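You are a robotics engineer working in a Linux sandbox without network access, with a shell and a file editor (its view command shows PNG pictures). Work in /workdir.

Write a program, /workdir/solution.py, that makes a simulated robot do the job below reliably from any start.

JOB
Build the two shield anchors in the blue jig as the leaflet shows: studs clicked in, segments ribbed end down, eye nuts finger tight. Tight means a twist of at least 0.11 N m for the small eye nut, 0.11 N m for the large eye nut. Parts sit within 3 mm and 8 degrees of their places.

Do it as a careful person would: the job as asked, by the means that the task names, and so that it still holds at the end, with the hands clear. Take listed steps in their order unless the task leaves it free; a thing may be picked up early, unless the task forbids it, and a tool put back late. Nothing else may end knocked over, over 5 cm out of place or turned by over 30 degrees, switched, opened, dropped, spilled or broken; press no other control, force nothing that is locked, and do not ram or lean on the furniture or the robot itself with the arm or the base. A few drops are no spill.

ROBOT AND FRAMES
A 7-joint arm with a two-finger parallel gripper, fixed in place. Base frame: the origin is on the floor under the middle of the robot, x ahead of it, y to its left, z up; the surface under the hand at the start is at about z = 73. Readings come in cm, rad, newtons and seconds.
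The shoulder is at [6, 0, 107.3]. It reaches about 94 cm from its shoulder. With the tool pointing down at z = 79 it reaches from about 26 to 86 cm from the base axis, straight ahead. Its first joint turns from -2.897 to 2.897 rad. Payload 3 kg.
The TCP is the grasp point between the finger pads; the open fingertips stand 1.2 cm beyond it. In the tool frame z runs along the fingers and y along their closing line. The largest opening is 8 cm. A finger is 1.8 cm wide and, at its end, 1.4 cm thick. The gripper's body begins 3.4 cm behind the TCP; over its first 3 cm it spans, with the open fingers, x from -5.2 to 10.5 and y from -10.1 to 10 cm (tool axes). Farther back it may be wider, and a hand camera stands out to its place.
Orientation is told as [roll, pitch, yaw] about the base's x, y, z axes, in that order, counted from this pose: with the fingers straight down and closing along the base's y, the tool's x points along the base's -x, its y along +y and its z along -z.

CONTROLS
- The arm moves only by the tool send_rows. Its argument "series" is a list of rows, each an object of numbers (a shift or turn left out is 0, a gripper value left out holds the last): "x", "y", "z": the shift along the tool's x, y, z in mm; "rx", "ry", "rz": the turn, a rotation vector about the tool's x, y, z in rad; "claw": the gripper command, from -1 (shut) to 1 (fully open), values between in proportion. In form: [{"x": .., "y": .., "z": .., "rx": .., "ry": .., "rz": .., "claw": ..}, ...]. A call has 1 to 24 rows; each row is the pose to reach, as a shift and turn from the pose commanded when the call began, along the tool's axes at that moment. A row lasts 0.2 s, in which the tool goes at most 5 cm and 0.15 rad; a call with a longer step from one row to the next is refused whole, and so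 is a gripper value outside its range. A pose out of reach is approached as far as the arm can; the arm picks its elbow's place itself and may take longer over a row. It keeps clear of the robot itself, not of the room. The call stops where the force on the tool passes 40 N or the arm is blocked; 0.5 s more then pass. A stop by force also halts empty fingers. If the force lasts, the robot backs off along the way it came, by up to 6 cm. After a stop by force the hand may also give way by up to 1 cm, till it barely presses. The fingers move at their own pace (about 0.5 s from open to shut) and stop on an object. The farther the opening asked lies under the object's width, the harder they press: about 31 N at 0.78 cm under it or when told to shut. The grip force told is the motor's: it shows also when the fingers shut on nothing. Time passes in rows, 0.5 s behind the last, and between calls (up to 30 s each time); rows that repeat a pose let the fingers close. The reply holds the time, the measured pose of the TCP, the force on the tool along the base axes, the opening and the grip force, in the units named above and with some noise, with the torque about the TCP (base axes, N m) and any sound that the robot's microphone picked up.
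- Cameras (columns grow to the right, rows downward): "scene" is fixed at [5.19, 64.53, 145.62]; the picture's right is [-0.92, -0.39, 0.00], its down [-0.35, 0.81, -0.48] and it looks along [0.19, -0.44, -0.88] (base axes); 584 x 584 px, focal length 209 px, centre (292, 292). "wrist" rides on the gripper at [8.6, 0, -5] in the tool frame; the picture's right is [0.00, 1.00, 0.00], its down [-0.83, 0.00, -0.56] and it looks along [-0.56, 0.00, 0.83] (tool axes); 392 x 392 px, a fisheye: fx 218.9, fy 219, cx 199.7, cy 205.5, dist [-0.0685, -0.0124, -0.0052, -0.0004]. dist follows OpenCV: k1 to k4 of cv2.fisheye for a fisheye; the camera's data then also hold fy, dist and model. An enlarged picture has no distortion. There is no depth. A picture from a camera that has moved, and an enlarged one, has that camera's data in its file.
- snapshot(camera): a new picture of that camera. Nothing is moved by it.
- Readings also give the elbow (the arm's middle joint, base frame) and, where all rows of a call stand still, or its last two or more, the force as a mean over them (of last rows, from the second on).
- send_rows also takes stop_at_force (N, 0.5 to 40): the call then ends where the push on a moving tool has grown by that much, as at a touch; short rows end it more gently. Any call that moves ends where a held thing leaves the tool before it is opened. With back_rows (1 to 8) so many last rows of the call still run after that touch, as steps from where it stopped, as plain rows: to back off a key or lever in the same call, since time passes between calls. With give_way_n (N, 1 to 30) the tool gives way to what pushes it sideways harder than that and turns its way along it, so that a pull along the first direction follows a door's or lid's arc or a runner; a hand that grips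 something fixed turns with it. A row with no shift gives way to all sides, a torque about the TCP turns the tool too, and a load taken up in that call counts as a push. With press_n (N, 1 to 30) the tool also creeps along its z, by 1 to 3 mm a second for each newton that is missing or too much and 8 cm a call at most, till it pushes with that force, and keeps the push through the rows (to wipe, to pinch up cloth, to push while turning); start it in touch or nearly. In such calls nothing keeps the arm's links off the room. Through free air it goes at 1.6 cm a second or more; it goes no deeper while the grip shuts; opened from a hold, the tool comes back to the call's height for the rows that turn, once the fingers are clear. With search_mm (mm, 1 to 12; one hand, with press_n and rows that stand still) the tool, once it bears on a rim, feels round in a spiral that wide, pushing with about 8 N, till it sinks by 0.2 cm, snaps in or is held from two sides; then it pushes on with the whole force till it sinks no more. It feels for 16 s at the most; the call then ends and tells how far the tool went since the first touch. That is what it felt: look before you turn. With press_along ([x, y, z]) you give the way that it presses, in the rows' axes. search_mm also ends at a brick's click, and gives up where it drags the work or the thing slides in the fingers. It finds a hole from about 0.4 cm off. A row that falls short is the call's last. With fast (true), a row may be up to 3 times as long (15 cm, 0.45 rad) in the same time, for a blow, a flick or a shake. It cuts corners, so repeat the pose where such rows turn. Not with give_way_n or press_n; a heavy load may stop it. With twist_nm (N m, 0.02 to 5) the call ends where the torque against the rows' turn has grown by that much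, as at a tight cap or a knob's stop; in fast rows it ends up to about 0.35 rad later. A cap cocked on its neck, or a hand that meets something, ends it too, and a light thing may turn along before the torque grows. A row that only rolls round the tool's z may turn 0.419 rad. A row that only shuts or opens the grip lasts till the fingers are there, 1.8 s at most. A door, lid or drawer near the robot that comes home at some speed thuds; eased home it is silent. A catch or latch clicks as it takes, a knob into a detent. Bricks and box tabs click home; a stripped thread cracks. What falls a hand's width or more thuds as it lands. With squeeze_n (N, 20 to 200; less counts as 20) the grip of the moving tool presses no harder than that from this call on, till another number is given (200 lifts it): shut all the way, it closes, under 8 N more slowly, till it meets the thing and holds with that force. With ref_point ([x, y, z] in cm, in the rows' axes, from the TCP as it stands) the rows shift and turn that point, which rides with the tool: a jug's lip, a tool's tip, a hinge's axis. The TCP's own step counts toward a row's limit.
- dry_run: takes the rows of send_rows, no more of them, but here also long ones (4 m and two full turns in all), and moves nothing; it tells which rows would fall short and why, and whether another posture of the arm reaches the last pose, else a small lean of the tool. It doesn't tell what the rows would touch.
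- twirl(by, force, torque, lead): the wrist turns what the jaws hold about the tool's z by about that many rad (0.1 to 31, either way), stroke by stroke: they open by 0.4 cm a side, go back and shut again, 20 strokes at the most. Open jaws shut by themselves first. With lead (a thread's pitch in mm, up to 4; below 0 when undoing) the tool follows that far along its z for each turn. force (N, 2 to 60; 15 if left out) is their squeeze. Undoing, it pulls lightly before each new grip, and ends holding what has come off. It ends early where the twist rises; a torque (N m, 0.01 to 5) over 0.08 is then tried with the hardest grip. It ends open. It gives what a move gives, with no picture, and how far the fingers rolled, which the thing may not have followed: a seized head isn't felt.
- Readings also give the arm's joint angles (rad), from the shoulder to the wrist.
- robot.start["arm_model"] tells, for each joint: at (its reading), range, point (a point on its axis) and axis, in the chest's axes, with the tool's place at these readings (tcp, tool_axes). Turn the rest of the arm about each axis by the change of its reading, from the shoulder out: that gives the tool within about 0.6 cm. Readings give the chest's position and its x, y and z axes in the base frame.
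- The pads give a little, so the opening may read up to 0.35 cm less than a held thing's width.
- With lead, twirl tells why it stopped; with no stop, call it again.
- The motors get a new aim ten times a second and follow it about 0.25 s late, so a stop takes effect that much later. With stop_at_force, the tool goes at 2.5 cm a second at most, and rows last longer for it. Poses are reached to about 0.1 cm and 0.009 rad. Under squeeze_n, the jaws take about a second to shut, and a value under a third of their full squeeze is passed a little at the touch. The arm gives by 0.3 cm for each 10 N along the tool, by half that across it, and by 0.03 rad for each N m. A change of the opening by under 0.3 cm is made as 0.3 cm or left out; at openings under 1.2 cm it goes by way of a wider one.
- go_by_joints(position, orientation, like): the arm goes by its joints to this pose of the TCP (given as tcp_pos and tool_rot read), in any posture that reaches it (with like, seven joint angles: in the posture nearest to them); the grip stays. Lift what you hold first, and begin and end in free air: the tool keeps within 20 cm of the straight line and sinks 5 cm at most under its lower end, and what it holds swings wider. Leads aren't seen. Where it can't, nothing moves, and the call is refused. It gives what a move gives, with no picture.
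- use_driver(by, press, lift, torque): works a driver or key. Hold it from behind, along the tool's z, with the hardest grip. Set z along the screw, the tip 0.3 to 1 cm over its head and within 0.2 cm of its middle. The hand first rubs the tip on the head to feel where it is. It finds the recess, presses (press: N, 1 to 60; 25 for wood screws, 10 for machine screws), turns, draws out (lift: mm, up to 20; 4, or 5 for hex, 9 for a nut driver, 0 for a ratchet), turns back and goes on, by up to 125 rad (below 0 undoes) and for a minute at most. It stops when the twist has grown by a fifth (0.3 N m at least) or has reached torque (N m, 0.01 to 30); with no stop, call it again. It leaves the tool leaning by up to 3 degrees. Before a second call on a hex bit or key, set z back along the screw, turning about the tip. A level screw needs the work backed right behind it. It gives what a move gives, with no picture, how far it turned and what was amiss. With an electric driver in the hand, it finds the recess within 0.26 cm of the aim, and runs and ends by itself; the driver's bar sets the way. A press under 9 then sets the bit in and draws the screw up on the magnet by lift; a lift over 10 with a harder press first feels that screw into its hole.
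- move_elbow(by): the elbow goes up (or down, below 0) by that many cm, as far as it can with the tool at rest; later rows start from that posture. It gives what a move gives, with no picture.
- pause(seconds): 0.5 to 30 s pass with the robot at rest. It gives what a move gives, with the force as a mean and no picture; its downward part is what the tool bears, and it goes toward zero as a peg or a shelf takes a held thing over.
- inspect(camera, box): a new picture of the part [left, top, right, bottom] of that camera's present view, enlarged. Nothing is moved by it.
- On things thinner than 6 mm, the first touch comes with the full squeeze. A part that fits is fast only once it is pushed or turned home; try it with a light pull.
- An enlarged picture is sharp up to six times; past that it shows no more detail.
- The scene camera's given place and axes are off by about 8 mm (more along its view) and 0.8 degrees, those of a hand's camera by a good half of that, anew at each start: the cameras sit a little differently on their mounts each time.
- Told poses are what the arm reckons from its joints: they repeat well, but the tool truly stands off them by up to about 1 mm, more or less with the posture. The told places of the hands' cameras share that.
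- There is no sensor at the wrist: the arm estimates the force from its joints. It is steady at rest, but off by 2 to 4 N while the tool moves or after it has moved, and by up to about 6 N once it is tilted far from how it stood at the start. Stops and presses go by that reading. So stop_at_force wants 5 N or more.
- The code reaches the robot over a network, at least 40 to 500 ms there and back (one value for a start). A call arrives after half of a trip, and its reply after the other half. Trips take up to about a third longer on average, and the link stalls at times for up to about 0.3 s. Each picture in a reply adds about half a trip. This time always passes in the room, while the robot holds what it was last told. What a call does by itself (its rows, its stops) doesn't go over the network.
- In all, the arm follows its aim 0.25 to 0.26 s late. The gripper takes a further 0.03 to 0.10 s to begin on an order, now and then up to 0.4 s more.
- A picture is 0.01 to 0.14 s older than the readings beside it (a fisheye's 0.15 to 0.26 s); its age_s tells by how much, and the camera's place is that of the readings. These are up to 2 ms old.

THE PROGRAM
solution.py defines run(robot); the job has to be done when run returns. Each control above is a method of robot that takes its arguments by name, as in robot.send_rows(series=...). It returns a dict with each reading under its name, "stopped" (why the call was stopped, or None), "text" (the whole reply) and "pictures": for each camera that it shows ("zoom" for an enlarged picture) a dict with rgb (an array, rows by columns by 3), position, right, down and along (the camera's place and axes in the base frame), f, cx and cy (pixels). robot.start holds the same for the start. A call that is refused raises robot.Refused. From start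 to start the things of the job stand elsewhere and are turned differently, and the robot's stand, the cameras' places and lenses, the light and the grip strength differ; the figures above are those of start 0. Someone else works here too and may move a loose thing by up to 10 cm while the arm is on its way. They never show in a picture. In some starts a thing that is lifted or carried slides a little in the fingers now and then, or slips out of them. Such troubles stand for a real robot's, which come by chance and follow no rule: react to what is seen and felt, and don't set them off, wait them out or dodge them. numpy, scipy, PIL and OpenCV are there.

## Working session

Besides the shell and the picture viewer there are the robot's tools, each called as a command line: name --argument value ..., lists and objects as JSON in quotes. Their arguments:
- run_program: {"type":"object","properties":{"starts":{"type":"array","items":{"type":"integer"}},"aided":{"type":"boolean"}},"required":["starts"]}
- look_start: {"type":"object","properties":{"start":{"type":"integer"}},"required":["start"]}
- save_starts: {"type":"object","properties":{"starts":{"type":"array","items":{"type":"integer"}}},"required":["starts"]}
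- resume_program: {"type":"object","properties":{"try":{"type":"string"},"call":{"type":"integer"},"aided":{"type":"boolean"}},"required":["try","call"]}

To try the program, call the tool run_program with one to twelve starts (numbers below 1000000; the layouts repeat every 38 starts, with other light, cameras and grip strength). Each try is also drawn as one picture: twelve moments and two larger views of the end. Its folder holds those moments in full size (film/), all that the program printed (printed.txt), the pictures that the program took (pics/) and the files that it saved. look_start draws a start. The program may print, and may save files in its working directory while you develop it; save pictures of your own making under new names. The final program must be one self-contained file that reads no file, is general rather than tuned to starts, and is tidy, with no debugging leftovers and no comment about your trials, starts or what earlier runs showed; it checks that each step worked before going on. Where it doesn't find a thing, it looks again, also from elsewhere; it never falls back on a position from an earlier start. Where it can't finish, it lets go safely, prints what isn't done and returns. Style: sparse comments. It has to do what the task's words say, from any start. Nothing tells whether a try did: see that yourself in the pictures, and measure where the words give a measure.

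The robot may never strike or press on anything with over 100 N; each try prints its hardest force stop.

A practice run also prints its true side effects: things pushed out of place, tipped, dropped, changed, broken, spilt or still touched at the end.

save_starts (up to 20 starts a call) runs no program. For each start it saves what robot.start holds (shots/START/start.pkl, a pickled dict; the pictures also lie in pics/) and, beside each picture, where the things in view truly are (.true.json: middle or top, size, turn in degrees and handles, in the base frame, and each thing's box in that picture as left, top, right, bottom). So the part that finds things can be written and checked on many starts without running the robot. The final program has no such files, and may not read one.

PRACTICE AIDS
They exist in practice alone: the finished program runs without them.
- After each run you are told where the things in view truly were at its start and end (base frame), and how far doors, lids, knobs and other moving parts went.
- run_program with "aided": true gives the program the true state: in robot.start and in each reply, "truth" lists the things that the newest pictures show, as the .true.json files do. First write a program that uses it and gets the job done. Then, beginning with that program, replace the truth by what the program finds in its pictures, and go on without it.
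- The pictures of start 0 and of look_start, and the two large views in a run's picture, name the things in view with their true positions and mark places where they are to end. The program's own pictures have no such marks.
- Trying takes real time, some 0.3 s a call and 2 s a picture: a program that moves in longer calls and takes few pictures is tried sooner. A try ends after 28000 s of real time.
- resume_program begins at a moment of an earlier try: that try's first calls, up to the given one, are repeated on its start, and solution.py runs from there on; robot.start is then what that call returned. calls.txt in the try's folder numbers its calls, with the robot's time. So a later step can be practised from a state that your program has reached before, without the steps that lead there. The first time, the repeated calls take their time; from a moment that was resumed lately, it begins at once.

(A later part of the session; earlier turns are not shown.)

```bash
cd /workdir; cat src/j_job.py
```

```text
# ---------------------------------------------------------------- handling parts

class Handler:
    """Picks loose parts up, carries them and lets them go."""

    def __init__(self, bench):
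        self.bench, self.arm = bench, bench.arm
        self.failed, self.parked = [], []

    def doubt(self, part, why):
        """Strikes the part off the known ones, so that it is looked for anew."""
        self.bench.loose.remove(part)
        self.bench.refuted.append(part)
        return Lost(f"the {part.shape.name} {why}", part.middle)

    def review(self, part, pictures):
        """Looks at a loose part once more and notes its pose."""
        bench = self.bench
        pictures.append(self.arm.look(part.middle, part.shape.reach + 0.7))
        others, spread = bench.around(part.middle, part), rest_spread(part)
        seen = search([part], pictures[-1:], grid((0.6, 0.6, 0), 0.12), spread, others)
        if seen.score < SEEN:
            seen = best_of([seen, settle(part, pictures, others)])
        if seen.score < STILL_THERE:
            raise self.doubt(part, "has moved")
        if len(pictures) < 3 and lookalikes(seen):
            rival = search(lookalikes(seen), pictures[-1:], grid((0.36, 0.36, 0), 0.12), spread, others)
            seen = rival if rival.score > seen.score + 0.05 else seen
        both = fit(seen, pictures, spread, others)
        bench.loose.remove(part)
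        bench.loose.append(levelled(both if both.score > seen.score - 0.12 else seen, bench.fixed))
        return bench.loose[-1]

    def seize(self, plan):
        """False if the part proves to lie otherwise than the plan took it to."""
        arm, bench, part = self.arm, self.bench, plan.part
        grasp, goal, pictures = part.pose.inv() @ plan.station.pose, plan.station.pose, []
        self.failed.append(plan.grasp)
        bench.travel(plan.station.hover, plan.station.q)
        arm.grip(8)
        for stage in range(3):
            if stage == 1:
                arm.move(goal.shifted(plan.vantage * EZ), 10)
            elif stage == 2:
                arm.grip(plan.opening)
                if arm.move(goal.shifted(2 * EZ), stop_at_force=10):
                    arm.trim()
                    arm.move(goal.shifted(-0.25 * plan.low * EZ), 1, stop_at_force=7)
            part = self.review(part, pictures)
            goal = part.pose @ grasp
            goal.p[2] = max(goal.p[2], plan.floor)
            if not near(goal, plan.station.pose, 0.6, 0.2):
                return False
        if arm.tool.p[2] > goal.p[2] + 0.4:
            return False
        if not near(goal, arm.tool, 0.2, 0.07) and not plan.low:
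            arm.trim()
            arm.move(goal, 1, stop_at_force=7)
        for squeeze in sorted({GENTLE, plan.squeeze}):
            arm.grip(0, squeeze_n=squeeze)
            if abs(arm.opening - plan.grasp.width + 0.05) > 0.4:
                arm.grip(plan.opening)
                raise self.doubt(part, "wasn't gripped")
        bench.loose.remove(part)
        bench.held = centred(Body(part.shape, arm.tool.inv() @ part.pose), plan.grasp.pose.p)
        return True

    def pick(self, plan):
        if self.seize(plan):
            self.arm.move(self.arm.aim.shifted(3 * EZ), 4)
            self.bench.rise()
            self.check_held()
        return bool(self.bench.held)

    def check_held(self):
        """Measures how the held part sits in the fingers."""
        arm, bench = self.arm, self.bench
        bench.check_hold()
        shape = bench.held.shape
        picture = arm.look(arm.tool(bench.held.middle), shape.reach + 0.6)
        tool = picture.fingers.pose
        guess = Body(shape, tool @ bench.held.pose)
        others = bench.around(guess.middle)
        steady = fit(guess, [picture], (0.05, 0.05, 0.03, 0.012, 0.015, 0.02), others, 0.2, tool.R)
        swung = [guess.turned(a * DEG * tool.R[:, 1], tool(0.5 * EZ)) for a in range(-32, 33, 4)]
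        rolled = lookalikes(guess) if shape.kind == "eye nut" else []
        spread = (0.3, 0.05, 0.3, 0.1, 0.1, 0.1) if rolled else (0.3, 0.05, 0.3, 0.02, 0.1, 0.03)
        slid = search(swung + rolled, [picture], grid((1.2, 0, 1.2), 0.12) @ tool.R.T, spread, others, tool.R)
        better = slid.score > steady.score + 0.04 + 0.08 * min(norm(slid.middle - guess.middle), 1)
        mistaken = shape.kind == "segment" and any(overlap(slid, other) for other in bench.built)
        seen = slid if better and not mistaken else steady
        if seen.score > STILL_THERE:
            bench.held = Body(shape, tool.inv() @ seen.pose, seen.score)

    def carry(self, targets):
        """Carries the held part to above one of the target poses, and returns that one."""
        bench = self.bench
        for _ in range(3):
            station = bench.planner.put(bench.held, targets)
            if station:
                bench.travel(station.hover, station.q)
                self.check_held()
                if near(self.tool_for(targets[station.index]), station.pose, 1.0, 0.15):
                    return targets[station.index]
        raise Lost(f"the {bench.held.shape.name} has turned in the fingers", self.arm.tool.p)

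    def tool_for(self, target, height=0.0):
        return target.shifted(height * EZ) @ self.bench.held.pose.inv()

    def slant(self):
        return (self.arm.tool @ self.bench.held.pose).z * (1, 1, 0)

    def height_over(self, target):
        self.bench.check_hold()
        return self.arm.tool(self.bench.held.pose.p)[2] - target.p[2]

    def bring(self, target, height):
        """Brings the held part down through free air to exactly that height over the target."""
        self.arm.move(self.tool_for(target, height + 1.4), 8)
        self.check_held()
        for above in (0.6, 0):
            self.arm.trim()
            self.arm.move(self.tool_for(target, height + above), 1.5)

    def lower(self, target, height=-0.3, speed=1.0):
        """Lowers the held part until it bears on something, and tells its height over the target."""
        self.bench.check_hold()
        self.arm.trim()
        self.arm.move(self.tool_for(target, height), speed, stop_at_force=7)
        return self.height_over(target)

    def press(self, target, force, **options):
        arm = self.arm
        arm.rows([arm.aim] * 5, press_n=force, press_along=(-arm.aim.R[2]).tolist(), **options)
        return self.height_over(target)

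    def let_go(self):
        """Opens the fingers, draws them clear, and returns the part as it was left."""
        arm, bench = self.arm, self.bench
        part, bench.held = Body(bench.held.shape, arm.tool @ bench.held.pose), None
        arm.grip(arm.opening + (0.7 if part.shape.kind == "segment" else 1.6))
        arm.move(arm.aim @ BACK_OFF, 6)
        bench.rise(max(bench.frame.local(part.points)[:, 2].max() + 3 - SAFE_HEIGHT, 0))
        return part

    def parkings(self, shape):
        """Sets of free places for a part; one that lies doesn't point away from the robot."""
        spots = list(self.bench.planner.free_spots(3, self.parked[:-1]))
        return [[pose.shifted(spot) for spot in spots for pose in poses
                 if pose.z @ heading(self.arm.kin.bearing(spot)) < 0.4] for poses in lay_downs(shape)]

    def park(self):
        """Puts the held part down at a free place, at a slant if it can't be held level there."""
        bench = self.bench
        shape = bench.held.shape
        slanted = [resting(shape, tool_axes(yaw * DEG, lean * DEG) @ bench.held.pose.R).shifted(spot)
                   for spot in bench.planner.free_spots(3) for yaw in range(0, 360, 30) for lean in (0, -15, 15)]
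        for targets in (self.parkings(shape)[0], slanted):
            if bench.planner.put(bench.held, targets):
                return self.set_down(targets)
        raise Stuck(f"there is no place for the {shape.name}")

    def set_down(self, targets):
        target = self.carry(targets)
        self.parked.append(target.p)
        self.bring(target, 0.8)
        self.lay(target)

    def drag(self, shift):
        arm = self.arm
        arm.move(arm.aim.shifted(0.5 * EZ), 2)
        arm.move(arm.aim.shifted(shift), stop_at_force=10)
        self.lay(arm.tool.shifted(-0.5 * EZ) @ self.bench.held.pose)

    def shove(self, plan):
        arm, bench, start = self.arm, self.bench, plan.station.pose
        bench.travel(plan.station.hover, plan.station.q)
        arm.grip(8)
        part = self.review(plan.part, [])
        if not near(part.pose, plan.part.pose, 0.5, 0.2):
            return
        self.parked.append(part.middle + plan.way - unit(plan.way))
        arm.grip(plan.opening)
        if arm.move(start.shifted(3 * EZ), 10):
            arm.move(start.shifted(-0.8 * plan.on_top * EZ), 1, stop_at_force=7)
        if arm.tool.p[2] < start.p[2] + 0.4:
            arm.move(arm.aim.shifted(-0.15 * plan.on_top * EZ), 1)
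            arm.move(arm.aim.shifted(plan.way), 2, stop_at_force=12)
            arm.move(arm.aim.shifted(0.6 * EZ - 0.4 * unit(plan.way) * (not plan.on_top)), 2)
        bench.loose.remove(part)
        raise Lost(f"the {part.shape.name} had to be shoved", part.middle + plan.way)

    def lay(self, target):
        self.lower(target)
        self.bench.loose.append(levelled(Body(self.let_go().shape, target), self.bench.fixed, 1.5))


# ---------------------------------------------------------------- building the anchors

class Builder(Handler):
    TRIES = 30
    SNUG, TIGHT = 0.3, 0.45
    WRIST_END = 1.2

    def __init__(self, bench):
        super().__init__(bench)
        self.scout = Scout(bench)
        self.tight = []

    def build(self):
        self.scout.find_jig()
        self.scout.find_furniture()
        self.scout.complete()
        for kind in PARTS[0]:
            self.make_room()
            for parts in PARTS:
                for _ in range(3 if kind == "segment" else 1):
                    self.mount(parts[kind])
                if kind == "eye nut":
                    self.tighten(self.bench.built[-1])

    def top_of(self, size, kind):
        shape = PARTS[size][kind]
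        return seats(self.bench.frame, shape)[0].p[2] + shape.height

    def free_seats(self, shape):
        taken = [body.middle for body in self.bench.built if body.shape is shape]
        return [seat for seat in seats(self.bench.frame, shape)
                if all(norm(seat(shape.middle) - middle) > 1 for middle in taken)]

    def targets(self, shape):
        """The poses at which the hand leaves a part."""
        free = self.free_seats(shape)
        z = {"band": self.top_of(shape.size, "segment") - 1.6,
             "eye nut": self.top_of(shape.size, "stud") - 0.7}.get(shape.kind, free[0].p[2])
        return [Pose((*seat.p[:2], z), seat.R) for seat in free]

    def make_room(self):
        """Moves aside the parts that the anchors would come to hem in."""
        bench = self.bench
        anchors = [Body(parts[kind], seats(bench.frame, parts[kind])[0])
                   for parts in PARTS for kind in ("stud", "washer")]
        nuts = [Body(PARTS[0]["eye nut"], seat) for seat in seats(bench.frame, PARTS[0]["eye nut"])[:12:2]]

        def hemmed(part):
            later = anchors + nuts * (part.shape is PARTS[1]["eye nut"])
            plan = bench.planner_with([*later, part]).plan(part)
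            return not plan or plan.cost > 4

        for _ in range(self.TRIES):
            close = [part for part in bench.loose if norm(part.middle - bench.frame.p) < 20]
            try:
                if not self.shift([part for part in close if part.shape.kind != "stud" and hemmed(part)]):
                    return
            except Lost as loss:
                self.recover(loss)

    def shift(self, parts):
        """Tries to move one of the parts, or else one that is in its way, to a handier place."""
        return any(way(part) for way in (self.lift_away, self.clear_around, self.drag_away) for part in parts)

    def lift_away(self, part):
        planner = self.bench.planner
        for targets in self.parkings(part.shape) if planner.plan(part) else []:
            plan = planner.plan(part, targets, CARRY, self.failed)
            if plan:
                if self.pick(plan):
                    self.set_down(targets)
                    self.failed.pop()
                return True
        return False

    def clear_around(self, part):
        bench = self.bench
        others = [other for other in bench.loose if 0 < norm(other.middle - part.middle) < 14]
        others.sort(key=lambda other: norm(other.middle - part.middle) - 2 * other.middle[2])
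        return bench.planner_with([*bench.built, part]).plan(part) and any(map(self.lift_away, others))

    def drag_away(self, part):
        bench = self.bench
        plan = bench.planner.plan(part, None, DRAG, self.failed)
        others = [other for other in bench.loose + bench.built if other is not part]
        for shift in bench.planner_with(others).drags(plan) if plan else []:
            moved = Body(part.shape, part.pose.shifted(shift))
            if bench.planner_with([*others, moved]).plan(moved):
                if self.seize(plan):
                    self.drag(shift)
                return True
        return False

    def shove_away(self, part):
        """Shoves the part to where it can be gripped, or else toward the open."""
        bench = self.bench
        others = [other for other in bench.loose + bench.built if other is not part]
        bare, first = bench.planner_with(others), None
        shifts = [far * heading(k * np.pi / 8) for k in range(16) for far in (2, 4, 7)]
        shifts = [x for x in shifts if sum(norm(part.middle + x - place) < 1.5 for place in self.parked) < 2]
        ways = itertools.product(shifts, {False, part.shape.kind not in ("band", "eye nut")})
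        for shift, on_top in sorted(ways, key=lambda way: 1.5 * way[1] - bare.merit(part.middle + way[0])):
            moved = Body(part.shape, part.pose.shifted(shift))
            if plan := bench.planner.shove(part, shift, bare, on_top):
                first = first or plan
                if bench.planner_with([*others, moved]).plan(moved):
                    return self.shove(plan)
        if not first:
            raise self.doubt(part, "can't be gripped where it lies")
        self.shove(first)

    def mount(self, shape):
        bench = self.bench
        self.failed, self.parked = [], []
        for attempt in range(self.TRIES):
            if bench.missing()[shape] and self.lodged(shape):
                return
            if not any(part.shape is shape for part in bench.loose):
                self.scout.complete()
            parts = [part for part in bench.loose if part.shape is shape]
            if not parts:
                raise Stuck(f"a {shape.name} wasn't found")
            plans = [bench.planner.plan(part, self.targets(shape), FIT, self.failed) for part in parts]
            plan = min(filter(None, plans), key=lambda plan: (plan.part.pose.z[2] > 0.7, plan.cost), default=None)
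            try:
                if not plan and not self.shift(parts):
                    if bench.cramped:
                        self.shove_away(parts[attempt % len(parts)])
                    bench.cramped = True
                if plan and self.pick(plan):
                    self.offer(shape)
                    part, bench.cramped = self.let_go(), False
                    if self.confirm(part):
                        return
                    raise Lost(f"the {shape.name} isn't in its place", part.middle)
            except Lost as loss:
                self.recover(loss)
        raise Stuck(f"the {shape.name} couldn't be fitted")

    def recover(self, loss):
        arm, bench = self.arm, self.bench
        message, place = loss.args
        print(message)
        if bench.held and not arm.empty:
            try:
                self.park()
                place = bench.loose.pop().middle
            except Lost as error:
                if not arm.empty:
                    raise Stuck(message) from error
                place = arm.tool.p
        bench.held = None
        bench.rise()
        arm.grip(8)
        self.scout.search_near(place)

    def offer(self, shape):
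        """Inserts the held part. Where it catches, the aim goes to the side that was held up, or else round about."""
        nudge = np.zeros(3)
        for attempt in range(6):
            target = self.carry(self.targets(shape))
            if self.insert(shape, target.shifted(nudge)):
                return
            if norm(self.slant()) > 0.07:
                nudge = 0.7 * nudge - 0.08 * unit(self.slant())
            else:
                nudge = 0.1 * heading(2.4 * attempt)
        raise Lost(f"the {shape.name} didn't go on", target.p)

    def insert(self, shape, target):
        arm = self.arm
        cup, tip = self.bench.frame.p[2] + CUP_TOP - target.p[2], self.top_of(shape.size, "stud") - target.p[2]
        if shape.kind == "stud":
            self.bring(target, cup + 0.3)
            arm.sounds.clear()
            if self.lower(target) < 0.7 or self.press(target, 10) < 1.1:
                for force in (18, 24, 30, 30):
                    if not arm.heard("snap"):
                        self.press(target, force)
            return arm.heard("snap")
        if shape.kind == "segment":
            self.bring(target.shifted(0.7 * target.R[:, 0]), cup + 1.2)
            arm.move(self.tool_for(target, cup + 0.4), 3)
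            if self.lower(target) > cup - 0.3:
                self.press(target, 8, search_mm=3)
            return self.height_over(target) < cup - 0.3
        if shape.kind == "band":
            self.bring(target, tip + 0.2)
            self.lower(target, 1.9, 2)
            if self.lower(target, 0, 0.6) > 1:
                self.press(target, 8, search_mm=6)
            if not self.sunk(target, 1.3):
                return False
            if self.lower(target, -0.6) > 0:
                self.press(target, 15)
            return self.height_over(target) < -0.3 or self.sunk(target, 0.6)
        mouth = tip - (0.9 if shape.kind == "ferrule" else 0)
        self.bring(target, mouth + 0.25)
        self.lower(target, mouth - (0.9 if shape.kind == "eye nut" else 0.55), 0.6)
        if not self.sunk(target, mouth - 0.3):
            return False
        if shape.kind != "eye nut" and self.lower(target) > 0.25:
            self.press(target, 15)
        return True

    def sunk(self, target, height):
        self.check_held()
        return self.height_over(target) < height and norm(self.slant()) < 0.12

    def observe(self, part, margin, sides):
        """Pictures of a part's place in the jig; those of a segment show its outer side."""
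        facing = np.arctan2(*-part.pose.R[1::-1, 0]) if part.shape.kind == "segment" else None
        self.arm.grip(8)
        with self.bench.minding(part):
            return self.bench.look_at(part.middle, part.shape.reach + margin, 22, sides, 7, facing)

    def lodged(self, shape):
        """Looks for a lost part on its anchor. True if it is in its place; if it hangs there, it is noted as loose."""
        bench, least = self.bench, SEEN + 0.05 * (shape.kind == "segment")
        for seat in self.free_seats(shape)[:3 if shape.kind == "segment" else 1]:
            home = Body(shape, seat)
            pictures, others = self.observe(home, 4, (-30, 30)), bench.around(home.middle)
            tilts = {"stud": (3, 6), "segment": (4, 9)}.get(shape.kind, (12, 26))
            guesses = [home.turned(tilt * DEG * heading(k * np.pi / 4)) for tilt in tilts for k in range(8)]
            guesses += [home.turned(a * DEG * EZ) for a in range(0, 180 if shape.kind == "eye nut" else 1, 10)]
            guesses += lookalikes(home)
            shifts = grid((0.75, 0.75, 3), 0.15) + 2.85 * EZ
            seen = search(guesses, pictures, shifts, (0.3, 0.3, 0.3, 0.1, 0.1, 0.2), others)
            if seen.score > least and looks_right(seen, pictures, others, self.scout.warmth):
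                if shape.kind != "stud" and seen.pose.z[2] > 0.99 and self.confirm(seen, LIKELY):
                    return True
                bench.loose.append(seen)
                break
        return False

    def gauge(self, stud):
        """Measures a fitted stud from all sides, and corrects the jig's place by it."""
        arm, bench, sights = self.arm, self.bench, []
        above = Pose((*stud.pose.p[:2], bench.frame.p[2] + SAFE_HEIGHT + 1.5), tool_axes(arm.kin.bearing(stud.pose.p)))
        for yaw in (-90, 0, 90, 180):
            with bench.minding(stud):
                arrived = bench.go([above.turned(rot(yaw * DEG * EZ))])
            if arrived:
                arm.grip(8)
                sights.append(search([stud], [arm.look(stud.middle + 4 * EZ, 2.8)], grid((0.5, 0.5, 0), 0.05),
                                     (0.3, 0.3, 0.01, 0.002, 0.002, 0.1), bench.fixed[:1]))
        if not sights or np.median([sight.score for sight in sights]) < STILL_THERE:
            return False
        offset = np.mean([sight.pose.p - stud.pose.p for sight in sights], 0)
        bench.built.append(Body(stud.shape, stud.pose.shifted(offset)))
        bench.frame = bench.fixed[0].pose = bench.frame.shifted(offset / len(bench.built))
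        return True

    def confirm(self, part, least=STILL_THERE):
        """Checks by eye that the part sits in its place."""
        bench, shape = self.bench, part.shape
        places = self.targets(shape) if shape.kind == "eye nut" else self.free_seats(shape)
        home = Body(shape, min(places, key=lambda place: norm(rotvec(place.R @ part.pose.R.T))))
        if shape.kind == "stud":
            return self.gauge(home)
        guesses = [home.turned(a * DEG * EZ) for a in range(0, 180 if shape.kind == "eye nut" else 1, 8)]
        seen = search(guesses, self.observe(home, 2, [0]), grid((0.2, 0.2, 1.5), 0.1),
                      (0.06, 0.06, 0.3, 0.04, 0.04, 0.1), bench.around(home.middle))
        seated = seen.score > least and norm(seen.middle - home.middle) < 0.55
        if seated:
            bench.built.append(seen)
        return seated

    def roll(self, angle, feed=0.0, step=0.4, **options):
        count = int(abs(angle) / step) + 1
        screws = [Pose(part * feed * EZ, rot(part * angle * EZ)) for part in np.arange(1, count + 1) / count]
        return self.arm.rows([self.arm.aim @ screw for screw in screws], **options)

    def see_nut(self, nut):
        picture = self.arm.look(nut.middle, nut.shape.reach + 0.5)
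        guesses = [nut.turned(a * DEG * EZ) for a in range(0, 180, 6)]
        seen = search(guesses, [picture], grid((0.1, 0.1, 0.8), 0.1), (0.04, 0.04, 0.3, 0.01, 0.01, 0.2))
        if seen.score < STILL_THERE:
            raise Stuck(f"the {nut.shape.name} isn't on its stud")
        yaw = np.arctan2(seen.pose.R[1, 0], seen.pose.R[0, 0])
        return Body(nut.shape, Pose((*nut.pose.p[:2], seen.pose.p[2]), rot(yaw * EZ)), seen.score)

    def tighten(self, nut):
        """Screws the nut down half a turn at a time, until it has withstood the twist twice running."""
        arm, bench, shape = self.arm, self.bench, nut.shape
        seat = seats(bench.frame, shape)[0]
        nut = Body(shape, Pose((*seat.p[:2], nut.pose.p[2]), seat.R))
        grasp = Pose(6.1 * shape.unit * EZ, TOOL_DOWN)
        start = Pose(nut.pose(grasp.p), tool_axes(bench.kin.bearing(seat.p)))
        if not bench.go([start.shifted(height * EZ) for height in (5, 7)]):
            raise Stuck(f"the {shape.name} can't be reached on its stud")
        arm.move(start.shifted(1.2 * EZ), 6, opening=8)
        arm.trim()
        arm.move(start, 4)
        stops = 0
        for _ in range(24):
            nut = self.see_nut(nut)
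            lag = rotvec(arm.tool.R.T @ (nut.pose @ grasp).R)[2]
            stroke = (self.WRIST_END - arm.q[6] - lag - 1) % np.pi + 1
            self.roll(self.WRIST_END - stroke - arm.q[6])
            arm.grip(0, squeeze_n=FIRM if stops else GENTLE)
            width = arm.opening
            if abs(width - 1.6 * shape.unit) > 0.4:
                stops = 0
            elif stops:
                self.roll(0.7, step=0.08, twist_nm=self.TIGHT)
                stops = 2 * (arm.stopped_by("torque") or arm.opening > width + 0.3)
            else:
                self.roll(stroke, shape.pitch * stroke / (2 * np.pi), twist_nm=self.SNUG)
                stops = int(arm.stopped_by("torque"))
            arm.grip(8)
            if stops == 2:
                break
        seated = self.see_nut(nut).pose.p[2] < seat.p[2] + 0.3
        arm.move(arm.aim.shifted(8 * EZ))
        if stops < 2 or not seated:
            raise Stuck(f"the {shape.name} couldn't be screwed home")
        self.tight.append(shape)

    def withdraw(self):
        """Puts down whatever is still held and raises the hand."""
        arm, bench = self.arm, self.bench
        with contextlib.suppress(Lost, Stuck, arm.robot.Refused):
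            if bench.held:
                self.park()
        with contextlib.suppress(Stuck, arm.robot.Refused):
            if bench.held:
                arm.move(arm.aim.shifted((TABLE_Z - arm.aim.p[2]) * EZ), stop_at_force=7)
                bench.loose.append(self.let_go())
            bench.rise()
            self.scout.put_eye(bench.frame((0, -12, 42)))

    def undone(self):
        unfitted = [*self.bench.missing().elements(), *(part.shape for part in self.bench.loose)]
        slack = [parts["eye nut"] for parts in PARTS if parts["eye nut"] not in self.tight]
        return [f"{shape.name} not fitted" for shape in unfitted] + [f"{shape.name} not tight" for shape in slack]


def run(robot):
    builder = Builder(Bench(Arm(robot)))
    try:
        builder.build()
    except Exception as error:
        print(f"Stopped: {error}.")
    builder.withdraw()
    print("Not done: " + "; ".join(builder.undone()) if builder.undone() else "Both anchors are built and tight.")
```

```bash
cd /workdir; cat src/e_arm.py src/c_kin.py src/g_plan.py
```

```text
# ---------------------------------------------------------------- the robot

class Arm:
    def __init__(self, robot):
        self.robot, self.kin = robot, Kinematics(robot.start)
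        self.sounds, self.slipped = [], False
        self.read(robot.start)
        self.aim = self.tool
        self.lens = Picture(robot.start["pictures"]["wrist"])
        self.told_mount, self.looks = self.tool.inv() @ self.lens.told, 1
        self.mount = Pose()

    def read(self, reply):
        self.reply = reply
        self.tool = Pose(reply["tcp_pos"], Rotation.from_euler("xyz", reply["tool_rot"]).as_matrix() @ TOOL_DOWN)
        self.q = np.array(reply["joint angles"])
        self.opening = reply["gripper_width"]
        self.force = np.array(reply["wrist_force"])
        self.sounds += [line for line in reply["text"].splitlines() if line.startswith("heard")]
        self.slipped |= self.stopped_by("left the tool")
        return reply

    def stopped_by(self, cause):
        return cause in (self.reply["stopped"] or "")

    @property
    def empty(self):
        return self.slipped or self.opening < 0.4

    def heard(self, sound):
        return any(sound in line for line in self.sounds)

    @property
    def camera(self):
        return self.told_mount @ self.mount

    def rows(self, poses, opening=None, **options):
        """Sends the poses as rows; false if the tool was stopped or fell short."""
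        series = []
        for pose in poses:
            step = self.aim.inv() @ pose
            series.append(dict(zip(("x", "y", "z", "rx", "ry", "rz"), map(float, [*10 * step.p, *rotvec(step.R)]))))
            if opening is not None:
                series[-1]["claw"] = float(np.clip(opening / 4 - 1, -1, 1))
        reply = self.read(self.robot.send_rows(series=series, **options))
        done = not reply["stopped"] and "out of reach" not in reply["text"]
        self.aim = poses[-1] if done and "press_n" not in options else self.tool
        return done

    def move(self, goal, speed=15.0, **options):
        while True:
            turn = norm(rotvec(goal.R @ self.aim.R.T))
            count = int(max(norm(goal.p - self.aim.p) / (0.2 * speed), turn / 0.13)) + 1
            done = self.rows([self.aim.toward(goal, (k + 1) / count) for k in range(min(count, 24))], **options)
            if count <= 24 or not done:
                return done

    def trim(self):
        """Takes the present lag behind the commanded pose as lasting, as it does on a way that goes on."""
        self.aim = self.tool

    def grip(self, opening, **options):
        if not self.rows([self.aim], opening, **options):
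            self.rows([self.aim], opening, **options)
        self.slipped = False

    def swing(self, goal, q):
        with warnings.catch_warnings():
            warnings.filterwarnings("ignore", "Gimbal lock")
            angles = Rotation.from_matrix(goal.R @ TOOL_DOWN).as_euler("xyz")
        reply = self.read(self.robot.go_by_joints(position=goal.p.tolist(), orientation=angles.tolist(),
                                                  like=q.tolist()))
        self.aim = self.tool if reply["stopped"] else goal
        return not reply["stopped"]

    def viewpoint(self, target, distance, R, above=0.0):
        """The tool pose with axes R whose camera sees the target that angle above its middle."""
        return Pose(target - R @ self.camera(distance * rot(above * EX) @ EZ), R)

    def look(self, centre, radius):
        self.lens.pose = self.tool @ self.camera
        across = turn_onto(EZ, centre - self.lens.pose.p)
        pixels = self.lens.pixels(centre + radius * heading(np.arange(8) * np.pi / 4) @ across.T)
        middle = np.clip((pixels.min(0) + pixels.max(0)) / 2, 35, self.lens.size - 35)
        half = np.clip(np.ptp(pixels, axis=0).max() / 2, 33, min(*middle, *self.lens.size - middle))
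        reply = self.robot.inspect(camera="wrist", box=[*map(float, middle - half), *map(float, middle + half)])
        picture = Picture(reply["pictures"]["zoom"], self.mount)
        self.looks += 1
        self.told_mount = self.told_mount.toward(self.tool.inv() @ picture.told, 1 / self.looks)
        picture.fingers = Body(Hand(self.opening), picture.told @ self.told_mount.inv())
        return picture


# ---------------------------------------------------------------- arm kinematics

TOOL_DOWN = np.diag([-1.0, 1.0, -1.0])


def tool_axes(yaw, lean=0.0):
    """Fingers down, then leant by lean to point along the heading yaw; the camera trails."""
    return rot(yaw * EZ) @ rot(-lean * EY) @ TOOL_DOWN


class Kinematics:
    ELBOW_LEAST, WRIST_LEAST = 0.62, -0.05

    def __init__(self, start):
        model = start["arm_model"]
        chest = Pose(start["chest position"], np.array(start["chest axes"]).T)
        self.at = np.array(model["at"])
        self.points = chest(model["point"])
        self.axes = unit(np.array(model["axis"]) @ chest.R.T)
        self.tool = chest @ Pose(model["tcp"], rot(rotvec(np.array(model["tool_axes"]).T)))
        self.low, self.high = (np.array(model["range"]) + [0.1, -0.1]).T
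        self.low[[3, 5]] = self.ELBOW_LEAST, self.WRIST_LEAST
        self.shoulder = self.points[0]
        self.cross = np.array([np.cross(np.eye(3), a) for a in self.axes])

    def bearing(self, point):
        return np.arctan2(point[1] - self.shoulder[1], point[0] - self.shoulder[0])

    def radius(self, point):
        return norm(point[..., :2] - self.shoulder[:2])

    def forward(self, q):
        """Tool points, tool axes, joint points and joint axes for rows of joint angles."""
        d = (q - self.at)[..., None, None]
        turns = np.eye(3) + np.sin(d) * self.cross + (1 - np.cos(d)) * (self.cross @ self.cross)
        R, p = np.tile(np.eye(3), (len(q), 1, 1)), np.tile(self.shoulder, (len(q), 1))
        points, axes = [], []
        for k, link in enumerate(np.diff([*self.points, self.tool.p], axis=0)):
            points.append(p)
            axes.append(R @ self.axes[k])
            R = R @ turns[:, k]
            p = p + R @ link
        return p, R @ self.tool.R, np.stack(points, 1), np.stack(axes, 1)

    def pose(self, q):
        p, R, _, _ = self.forward(q[None])
        return Pose(p[0], R[0])

    def solve(self, poses, seeds, relax=0.0, rounds=14):
        """Joint angles near the seeds that reach the poses, and which of them do."""
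        goal_p, goal_R = np.array([x.p for x in poses]), np.array([x.R for x in poses])
        q = np.array(seeds, float)
        for k in range(rounds + 1):
            p, R, points, axes = self.forward(q)
            error = np.c_[(goal_p - p) / 30, rotvec(goal_R @ R.transpose(0, 2, 1))]
            if k == rounds or (not relax and norm(error).max() < 1e-3):
                return q, norm(error) < 3e-3
            Jt = np.concatenate([np.cross(axes, p[:, None] - points) / 30, axes], -1)
            J = Jt.transpose(0, 2, 1)
            drift = -q * [0, 0, 1, 0, 0.1, 0, 0] * relax * (k < rounds - 6)
            rest = error[..., None] - J @ drift[..., None]
            step = drift + (Jt @ np.linalg.solve(J @ Jt + 2e-3 * np.eye(6), rest))[..., 0]
            step *= np.minimum(1, 0.6 / (np.abs(step).max(1, keepdims=True) + 1e-9))
            q = np.clip(q + step, self.low, self.high)

    def strain(self, q):
        room = np.minimum(q - self.low, self.high - q)
        return (q ** 2 @ [0, 0, 0.6, 0, 0.06, 0, 0] + 0.02 * (q[..., 6] + 0.8) ** 2
                + 4 * np.sum(np.maximum(0.3 - room, 0) ** 2, -1))

    def postures(self, poses):
        """The easiest elbow-up posture for each pose and its strain (inf if out of reach)."""
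        wrists = [(0, 1.0, 0.6), (0, 1.0, -2.2), (1.7, 0.8, -2.0), (-1.7, 0.8, 0.9), (1.7, 0.8, 0.9),
                  (-1.7, 0.8, -2.0)]
        seeds = [(self.bearing(x.p), 0.5, 0, 1.8, *w) for x in poses for w in wrists]
        q, ok = self.solve([x for x in poses for _ in wrists], seeds, 0.4, 22)
        strain = np.where(ok & (np.abs(q[:, 2]) < 0.9), self.strain(q), np.inf).reshape(len(poses), -1)
        return q.reshape(len(poses), -1, 7)[np.arange(len(poses)), strain.argmin(1)], strain.min(1)


# ---------------------------------------------------------------- planning

SAFE_HEIGHT = 16.5
PAD_MIDDLE, PAD_HALF = 0.32, 0.88
BACK_OFF = Pose(-4.5 * EZ)
GENTLE, FIRM = 20, 200
DRAG, CARRY, FIT = range(3)

Grasp = collections.namedtuple("Grasp", "pose width slack use cost")
Station = collections.namedtuple("Station", "cost index pose hover q")
Pick = collections.namedtuple("Pick", "cost part station grasp opening squeeze vantage floor low")
Shove = collections.namedtuple("Shove", "part station opening way on_top")


class Relief:
    """The heights of all things on the table, widened by each of the margins."""
    CELL = 0.15
    MARGINS = (0.15, 0.3, 0.6, 1.2, 2.4)

    def __init__(self, frame, bodies):
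        self.frame = frame @ Pose((-72, -40, 0))
        self.size = np.int32(np.array([144, 100]) / self.CELL)
        heights = np.zeros(self.size.prod(), "f4")
        for body in bodies:
            np.maximum.at(heights, *self.cells(body.points))
        layers = [heights.reshape(self.size)]
        for growth in np.diff([0, *self.MARGINS]):
            reach = round(growth / self.CELL)
            disc = norm(grid((reach, reach), 1)).reshape(2 * reach + 1, -1) < reach + 0.45
            layers.append(cv2.dilate(layers[-1], np.uint8(disc)))
        self.heights = np.reshape(layers[1:], (len(self.MARGINS), -1))

    def cells(self, points):
        local = np.float32(self.frame.local(points))
        cell = np.clip(np.int32(local[..., :2] / self.CELL), 0, self.size - 1)
        return cell[..., 0] * self.size[1] + cell[..., 1], local[..., 2]

    def depths(self, points):
        """For each margin, how far each point lies under the relief."""
        cells, z = self.cells(points)
        return self.heights[:, cells] - z


@functools.cache
def grasps(shape):
    """Tool poses in the part's frame. Slack is how far the fingers may be raised off an obstacle."""
    found = []

    def add(leans, turns, at, edge, width, slack, cost=0.0, use=FIT, frame=Pose()):
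        for lean, turn in itertools.product({s * a * DEG for a in leans for s in (-1, 1)}, turns):
            R = rot(turn * DEG * EZ) @ rot(lean * EY) @ TOOL_DOWN
            pad = np.array([at[0], 0, at[1] + edge * PAD_HALF * (abs(np.cos(lean)) + abs(np.sin(lean)))])
            found.append(Grasp(frame @ Pose(pad - PAD_MIDDLE * R[:, 2], R), width, slack, use,
                               cost + 1.5 * abs(abs(lean) - leans[0] * DEG)))

    leans, level = (0, 8, 15, 22, 30, 38, 45, 60, 75, 90), (90, 75, 105, 60, 120, 45, 135, 30, 150)
    if shape.kind == "stud":
        add(leans, [0], (0, shape.height - 1.9), 0, 2 * shape.rim, 0.5)
        add((90, 75, 60), [0], (0, shape.height - 4.0), 0, 2 * shape.rim, 0.5, 1.2)
        add(level, [0], (0, 4.5), 0, 2 * shape.rim, 0.5, 1.2, CARRY)
    elif shape.kind == "segment":
        corner, back = shape.rim * heading(SEGMENT_HALF), shape.inner * np.cos(SEGMENT_HALF)
        add(leans[:-1], (0, 180), (corner[0] + 0.2, shape.height - 1.15), 1, 2 * corner[1], 0.3)
        add([90], (0, 180), (corner[0], shape.height - 1.35), 1, 2 * corner[1], 0.75, 1.2)
        for skew in (0, -12, 12):
            add(leans, (90 + skew, 270 + skew), ((back + shape.rim) / 2, shape.height - 2), 1,
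                shape.rim - back + abs(skew) / 100, 0.5, 1 + abs(skew) / 6, CARRY)
        for height, cost in ((4.8, 1), (1.7, 1.6), (shape.height - 1.5, 1.6)):
            add(level[:7], (0, 180), (corner[0], height), 0, 2 * corner[1], 0.9, cost, CARRY)
    elif shape.kind == "eye nut":
        u = shape.unit
        add(leans[:5], (0, 180), (0, 6.1 * u - PAD_MIDDLE), 0, 1.6 * u, 0)
        for slant in (0, -12, 12, -24, 24):
            eye = Pose(3.56 * u * EZ, rot(slant * DEG * EY))
            add(level, (90, 270), (0, 0), 0, 7.3 * u, 0.6, abs(slant) / 20, CARRY if slant else FIT, eye)
        for side, skew in itertools.product((-1, 1), (0, -14, 14)):
            collar = Pose(0.8 * u * EZ, rot(side * 90 * DEG * EX))
            add(leans[:7], (skew, 180 + skew), (0, 0.9 * u), 1, 1.6 * u, 0.4, 1 + abs(skew) / 7, CARRY, collar)
        for side, yaw in itertools.product((-1, 1), range(-48, 49, 16)):
            lying = resting(shape, rot(yaw * DEG * EZ) @ rot(side * 106 * DEG * EX))
            left, *_, right = sorted(lying(shape.points) * (1, 1, 0), key=lambda point: point[1])
            if right[1] - left[1] < 7:
                between = lying.inv() @ Pose((left + right) / 2)
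                add(leans[:7:2], (0, 180), (0, 0.1), 1, right[1] - left[1] - 0.1, 0.3, 2, DRAG, between)
        add((*level, 165), (90, 270), (0, u), -1, 2 * shape.rim, 0.5, 3, DRAG if shape.size else CARRY)
    else:
        lowest, slack = (-0.5, 0.7) if shape.kind == "washer" else (0.2, 0.35)
        add(leans, [0], (0, lowest), 1, 2 * shape.rim, slack)
        for aside in (-0.5, 0.5):
            add(leans[:5:2], [0], (aside, lowest), 1, 2 * shape.rim, slack + 0.15, 1.5, CARRY)
        add((180, 165, 150, 135, 130), [0], (0, shape.height - lowest - 0.1), -1, 2 * shape.rim, slack, 0, CARRY)
    return sorted(found, key=lambda grasp: grasp.cost)


def placed(poses, points):
    return np.array([pose(points) for pose in poses])


class Planner:
    PALM = np.concatenate([box.surface(1.1) for box in Hand.BODY])
    FINGERS = Hand(8).points
    BALL = np.array([-EZ, *[np.cos(a) * heading(k * np.pi / 4) - np.sin(a) * EZ for a in (0, 0.8) for k in range(8)]])
    FINGER_COSTS = np.array([2.0, 0.8, 0.0])
    SHOVE_AXES = [turn.R @ TOOL_DOWN @ rot(15 * DEG * tilt)
                  for turn in spins(24) for tilt in (0 * EX, EX, -EX, EY, -EY)]

    def __init__(self, kin, frame, bodies, cramped):
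        self.kin, self.frame, self.relief = kin, frame, Relief(frame, bodies)
        self.palm_prices = np.array([0.0, 0.4, 1.2, 6.0 if cramped else np.inf, np.inf])

    def palm_costs(self, poses):
        depths = self.relief.depths(placed(poses, self.PALM))[1:].max(-1)
        return self.palm_prices[np.sum(depths > np.c_[[-0.25, -0.45, -0.45, -0.45]], 0)]

    def fingers_clear(self, poses):
        return self.relief.depths(placed(poses, self.FINGERS))[-1].max(-1) < -1

    def links_clear(self, q):
        _, R, joints, axes = self.kin.forward(q)
        elbow, wrist, last = joints[:, 3], joints[:, 5], joints[:, 6]
        balls = [(wrist + part * (elbow - wrist), 6.5) for part in (0, 0.15, 0.3, 0.5)]
        balls += [(wrist + side * 7 * axes[:, 5], 5.5) for side in (-1, 1)]
        balls += [(last + along * R[:, :, 2], 5.0) for along in (-3, -7, -11.5)]
        points = np.concatenate([centre[:, None] + radius * self.BALL for centre, radius in balls], 1)
        return self.relief.depths(points)[-1].max(-1) < -1

    def climb(self, points):
        """How far the points have to rise to be at a safe height."""
        return max(self.frame.p[2] + SAFE_HEIGHT - points[:, 2].min(), self.relief.depths(points)[3].max() + 2)

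    def station(self, poses, load, costs=0.0, back_off=False):
        """The cheapest of the tool poses that can be reached straight down from a safe height."""
        costs = costs + self.palm_costs(poses)
        if back_off:
            costs = costs + self.palm_costs([pose @ BACK_OFF for pose in poses])
        indices = np.flatnonzero(np.isfinite(costs))
        if not len(indices):
            return None
        poses = [poses[k] for k in indices]
        q, strain = self.kin.postures(poses)
        hovers = [x.shifted(max(self.climb(x(np.r_[load, self.FINGERS])), 4) * EZ) for x in poses]
        q_hover, ok = self.kin.solve(hovers, q)
        if back_off:
            ok &= self.kin.solve([pose @ BACK_OFF for pose in poses], q)[1]
        total = np.where(ok & self.links_clear(q), costs[indices] + (strain + self.kin.strain(q_hover)) / 2, np.inf)
        k = total.argmin()
        return Station(total[k], indices[k], poses[k], hovers[k], q_hover[k]) if np.isfinite(total[k]) else None

    def take(self, part, grasp):
        """The best way to come down on the part with this grasp."""
        turns = spins(24 if part.shape.kind in ROUND else 1)
        poses = [part.pose @ turn @ grasp.pose for turn in turns]
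        poses = [pose for pose in poses if pose.z[2] < 0.1 and abs(pose.R[2, 1]) < 0.6]
        if not poses:
            return None
        openings = [grasp.width + gap for gap in (2.0, 1.2, 0.8)]
        depths = [self.relief.depths(placed(poses, Hand(opening).points))[:3].max(-1) for opening in openings]
        depths = np.concatenate(depths) + 0.1
        lifts = np.maximum(depths, 0)
        costs = np.where(lifts <= grasp.slack, 2 * lifts + np.tile(self.FINGER_COSTS, 3)[:, None], np.inf)
        choice = costs.argmin(0)
        depths = depths[choice, np.arange(len(poses))]
        poses = [pose.shifted(max(depth, 0) * EZ) for pose, depth in zip(poses, depths)]
        tilts = [2 * abs(pose.R[2, 1]) for pose in poses]
        station = self.station(poses, Hand(0).points, costs.min(0) + tilts)
        if not station:
            return None
        depth = depths[station.index]
        squeeze = GENTLE if part.shape.kind == "segment" and part.pose.z[2] > 0.9 else FIRM
        vantage = max(4, part.points[:, 2].max() + 2.2 - station.pose.p[2],
                      self.relief.depths(station.pose(self.FINGERS))[1].max() + 0.5)
        return Pick(grasp.cost + station.cost, part, station, grasp, openings[choice[station.index] // 3],
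                    squeeze, vantage, station.pose.p[2] + min(depth, 0), depth > 0.5)

    def put(self, held, seats):
        """The best way to bring a held body, given in the tool frame, to one of the seats."""
        poses = [seat @ held.pose.inv() for seat in seats]
        return self.station(poses, held.points, back_off=True)

    def plan(self, part, seats=None, use=CARRY, failed=()):
        """The cheapest pick of the part that also serves to bring it to one of the seats."""
        best = None
        for grasp in grasps(part.shape):
            handicap = 0.3 * failed.count(grasp) ** 2
            if grasp.use < use or (best and grasp.cost + handicap >= best.cost):
                continue
            pick = self.take(part, grasp)
            if pick and (not best or pick.cost + handicap < best.cost):
                put = seats and self.put(Body(part.shape, grasp.pose.inv()), seats)
                cost = pick.cost + handicap + (put.cost if put else np.inf if seats else 0)
                if cost < (best.cost if best else np.inf):
                    best = pick._replace(cost=cost)
        return best

    def drags(self, pick):
        """Level shifts along which the gripped part and the hand stay clear, those toward the robot first."""
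        start = pick.station.pose
        load = np.r_[start.local(pick.part.points[::3]), Hand(pick.grasp.width).points]
        shifts = [length * heading(k * np.pi / 8) for k in range(16) for length in (3, 6, 9)]
        for shift in sorted(shifts, key=lambda shift: abs(self.kin.radius(start.p + shift) - 56)):
            way = [start.shifted(part * shift + 0.4 * EZ) for part in np.linspace(0.2, 1, 9)]
            q, strain = self.kin.postures(way)
            if self.relief.depths(placed(way, load))[0].max() < 0 and self.links_clear(q).all():
                if np.isfinite(strain + self.palm_costs(way)).all():
                    yield shift

    def shove(self, part, shift, bare, on_top):
        """The best way for a fingertip to shift the part, from behind or by bearing on it. Bare lacks the part."""
        along, points = unit(shift), part.points
        aside = np.cross(EZ, along)
        way = np.linspace(0, 1, 7)[:, None, None] * (shift + along)
        if np.mean(bare.relief.depths(points[::3] + 0.3 * EZ + way[1:-1])[0] > 0, 1).max() > 0.04:
            return None
        points = points[np.abs((points - part.middle) @ aside) < 1.6]
        foot, slack = np.r_[part.middle[:2], points[:, 2].min()], max(0.6 * np.ptp(points[:, 2]), 0.2)
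        behind = ((points - foot) @ along).min() - 1.7
        starts = [(-0.6, 0), (0, 0), (0.6, 0)] if on_top else [(behind, 0), (behind, -0.7), (behind, 0.7)]
        for opening, tips in ((0, [0]), (8, [-4.7, 4.7])):
            fingers, poses, costs = Hand(opening).points, [], []
            for R, tip, (k, (ahead, off)) in itertools.product(self.SHOVE_AXES, tips, enumerate(starts)):
                pose = Pose(foot + ahead * along + off * aside - R @ (0, tip, 1.2), R)
                lift = max(self.relief.depths(pose(fingers))[0].max() + 0.1, 0)
                most = lift - 0.15 if on_top else slack
                if (on_top or lift < most) and np.isfinite(self.palm_costs([pose.shifted(most * EZ)])[0]):
                    least = bare.relief.depths(pose(fingers) + way)[0].max() + 0.1
                    if least < most:
                        poses.append(pose.shifted(max(lift, least) * EZ))
                        askew = 30 * (1 + R[2, 2]) if on_top else abs(np.sin(2 * angle_between(R[:, 1], along)))
                        costs.append(0.4 * k + askew + self.palm_costs([poses[-1].shifted(*at) for at in way]).max())
            station = self.station(poses, fingers, np.array(costs)) if poses else None
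            if station and self.kin.solve([station.pose.shifted(shift + along)], [station.q])[1][0]:
                return Shove(part, station, opening, shift + along, on_top)

    def openness(self):
        """Cells on the ground, and how handy each is: level, far from tall things and edges, and in easy reach."""
        cells = floor_grid(self.frame, (CHEST_CORNER[0] - 1, BENCH_X[1]), BENCH_Y, 1.0)
        own, _, _, nearby, _ = self.relief.depths(cells)
        edt = ndimage.distance_transform_edt
        merit = np.minimum(edt(nearby < np.minimum(own, BOARD_TOP) + 0.2), 6) + 0.4 * np.minimum(edt(nearby < 5), 14)
        merit -= 0.5 * np.maximum(np.abs(self.kin.radius(cells) - 58) - 14, 0)
        x, y, _ = np.moveaxis(self.frame.local(cells), -1, 0)
        merit += 0.4 * np.minimum(np.minimum.reduce([x - BENCH_X[0], BENCH_X[1] - x, y - BENCH_Y[0]]) - 15, 0)
        return cells + own[..., None] * EZ, merit

    def merit(self, point):
        cells, merit = self.openness
        return merit.flat[norm(cells - point).argmin()]

    def free_spots(self, count, shunned=()):
        cells, merit = self.openness
        merit = merit - sum(2.0 * (norm(cells - place) < 9) for place in shunned)
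        for _ in range(count):
            spot = cells[np.unravel_index(merit.argmax(), merit.shape)]
            merit[norm(cells - spot) < 6] = -np.inf
            yield spot

    def intrusion(self, postures, load):
        """How far the hand and its load sag, or come into the widened relief, on the joints' way."""
        q = np.concatenate([np.linspace(a, b, 20) for a, b in zip(postures, postures[1:])])
        points = placed(map(Pose, *self.kin.forward(q)[:2]), np.r_[self.PALM, load])
        sags = self.frame.p[2] + SAFE_HEIGHT - 4 - points[..., 2]
        depths = np.r_[self.relief.depths(points)[2:], [sags]].max(-1)
        allowed = np.maximum(depths[:, [0, -1]].max(1, keepdims=True) + 0.2, -1.5)
        return max((depths - allowed).max(), 0) + 3 * (not self.links_clear(q).all())

    def route(self, start, goal, load):
        """Postures from start to goal, by way of higher and nearer ones where the direct way isn't clear."""
        routes = [[start, goal]]
        ends = [self.kin.pose(q) for q in routes[0]]
        hub = self.frame((0, -8, 0))
        for rise, inward in ((5, 0.0), (5, 0.15), (10, 0.05), (10, 0.3), (18, 0.3), (18, 0.7)):
            if not self.intrusion(routes[-1], load):
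                return routes[-1]
            vias = [end.shifted(rise * EZ + inward * (hub - end.p) * (1, 1, 0)) for end in ends]
            routes.append([start, *self.kin.solve(vias, routes[0])[0], goal])
        return min(routes, key=lambda route: self.intrusion(route, load))
```

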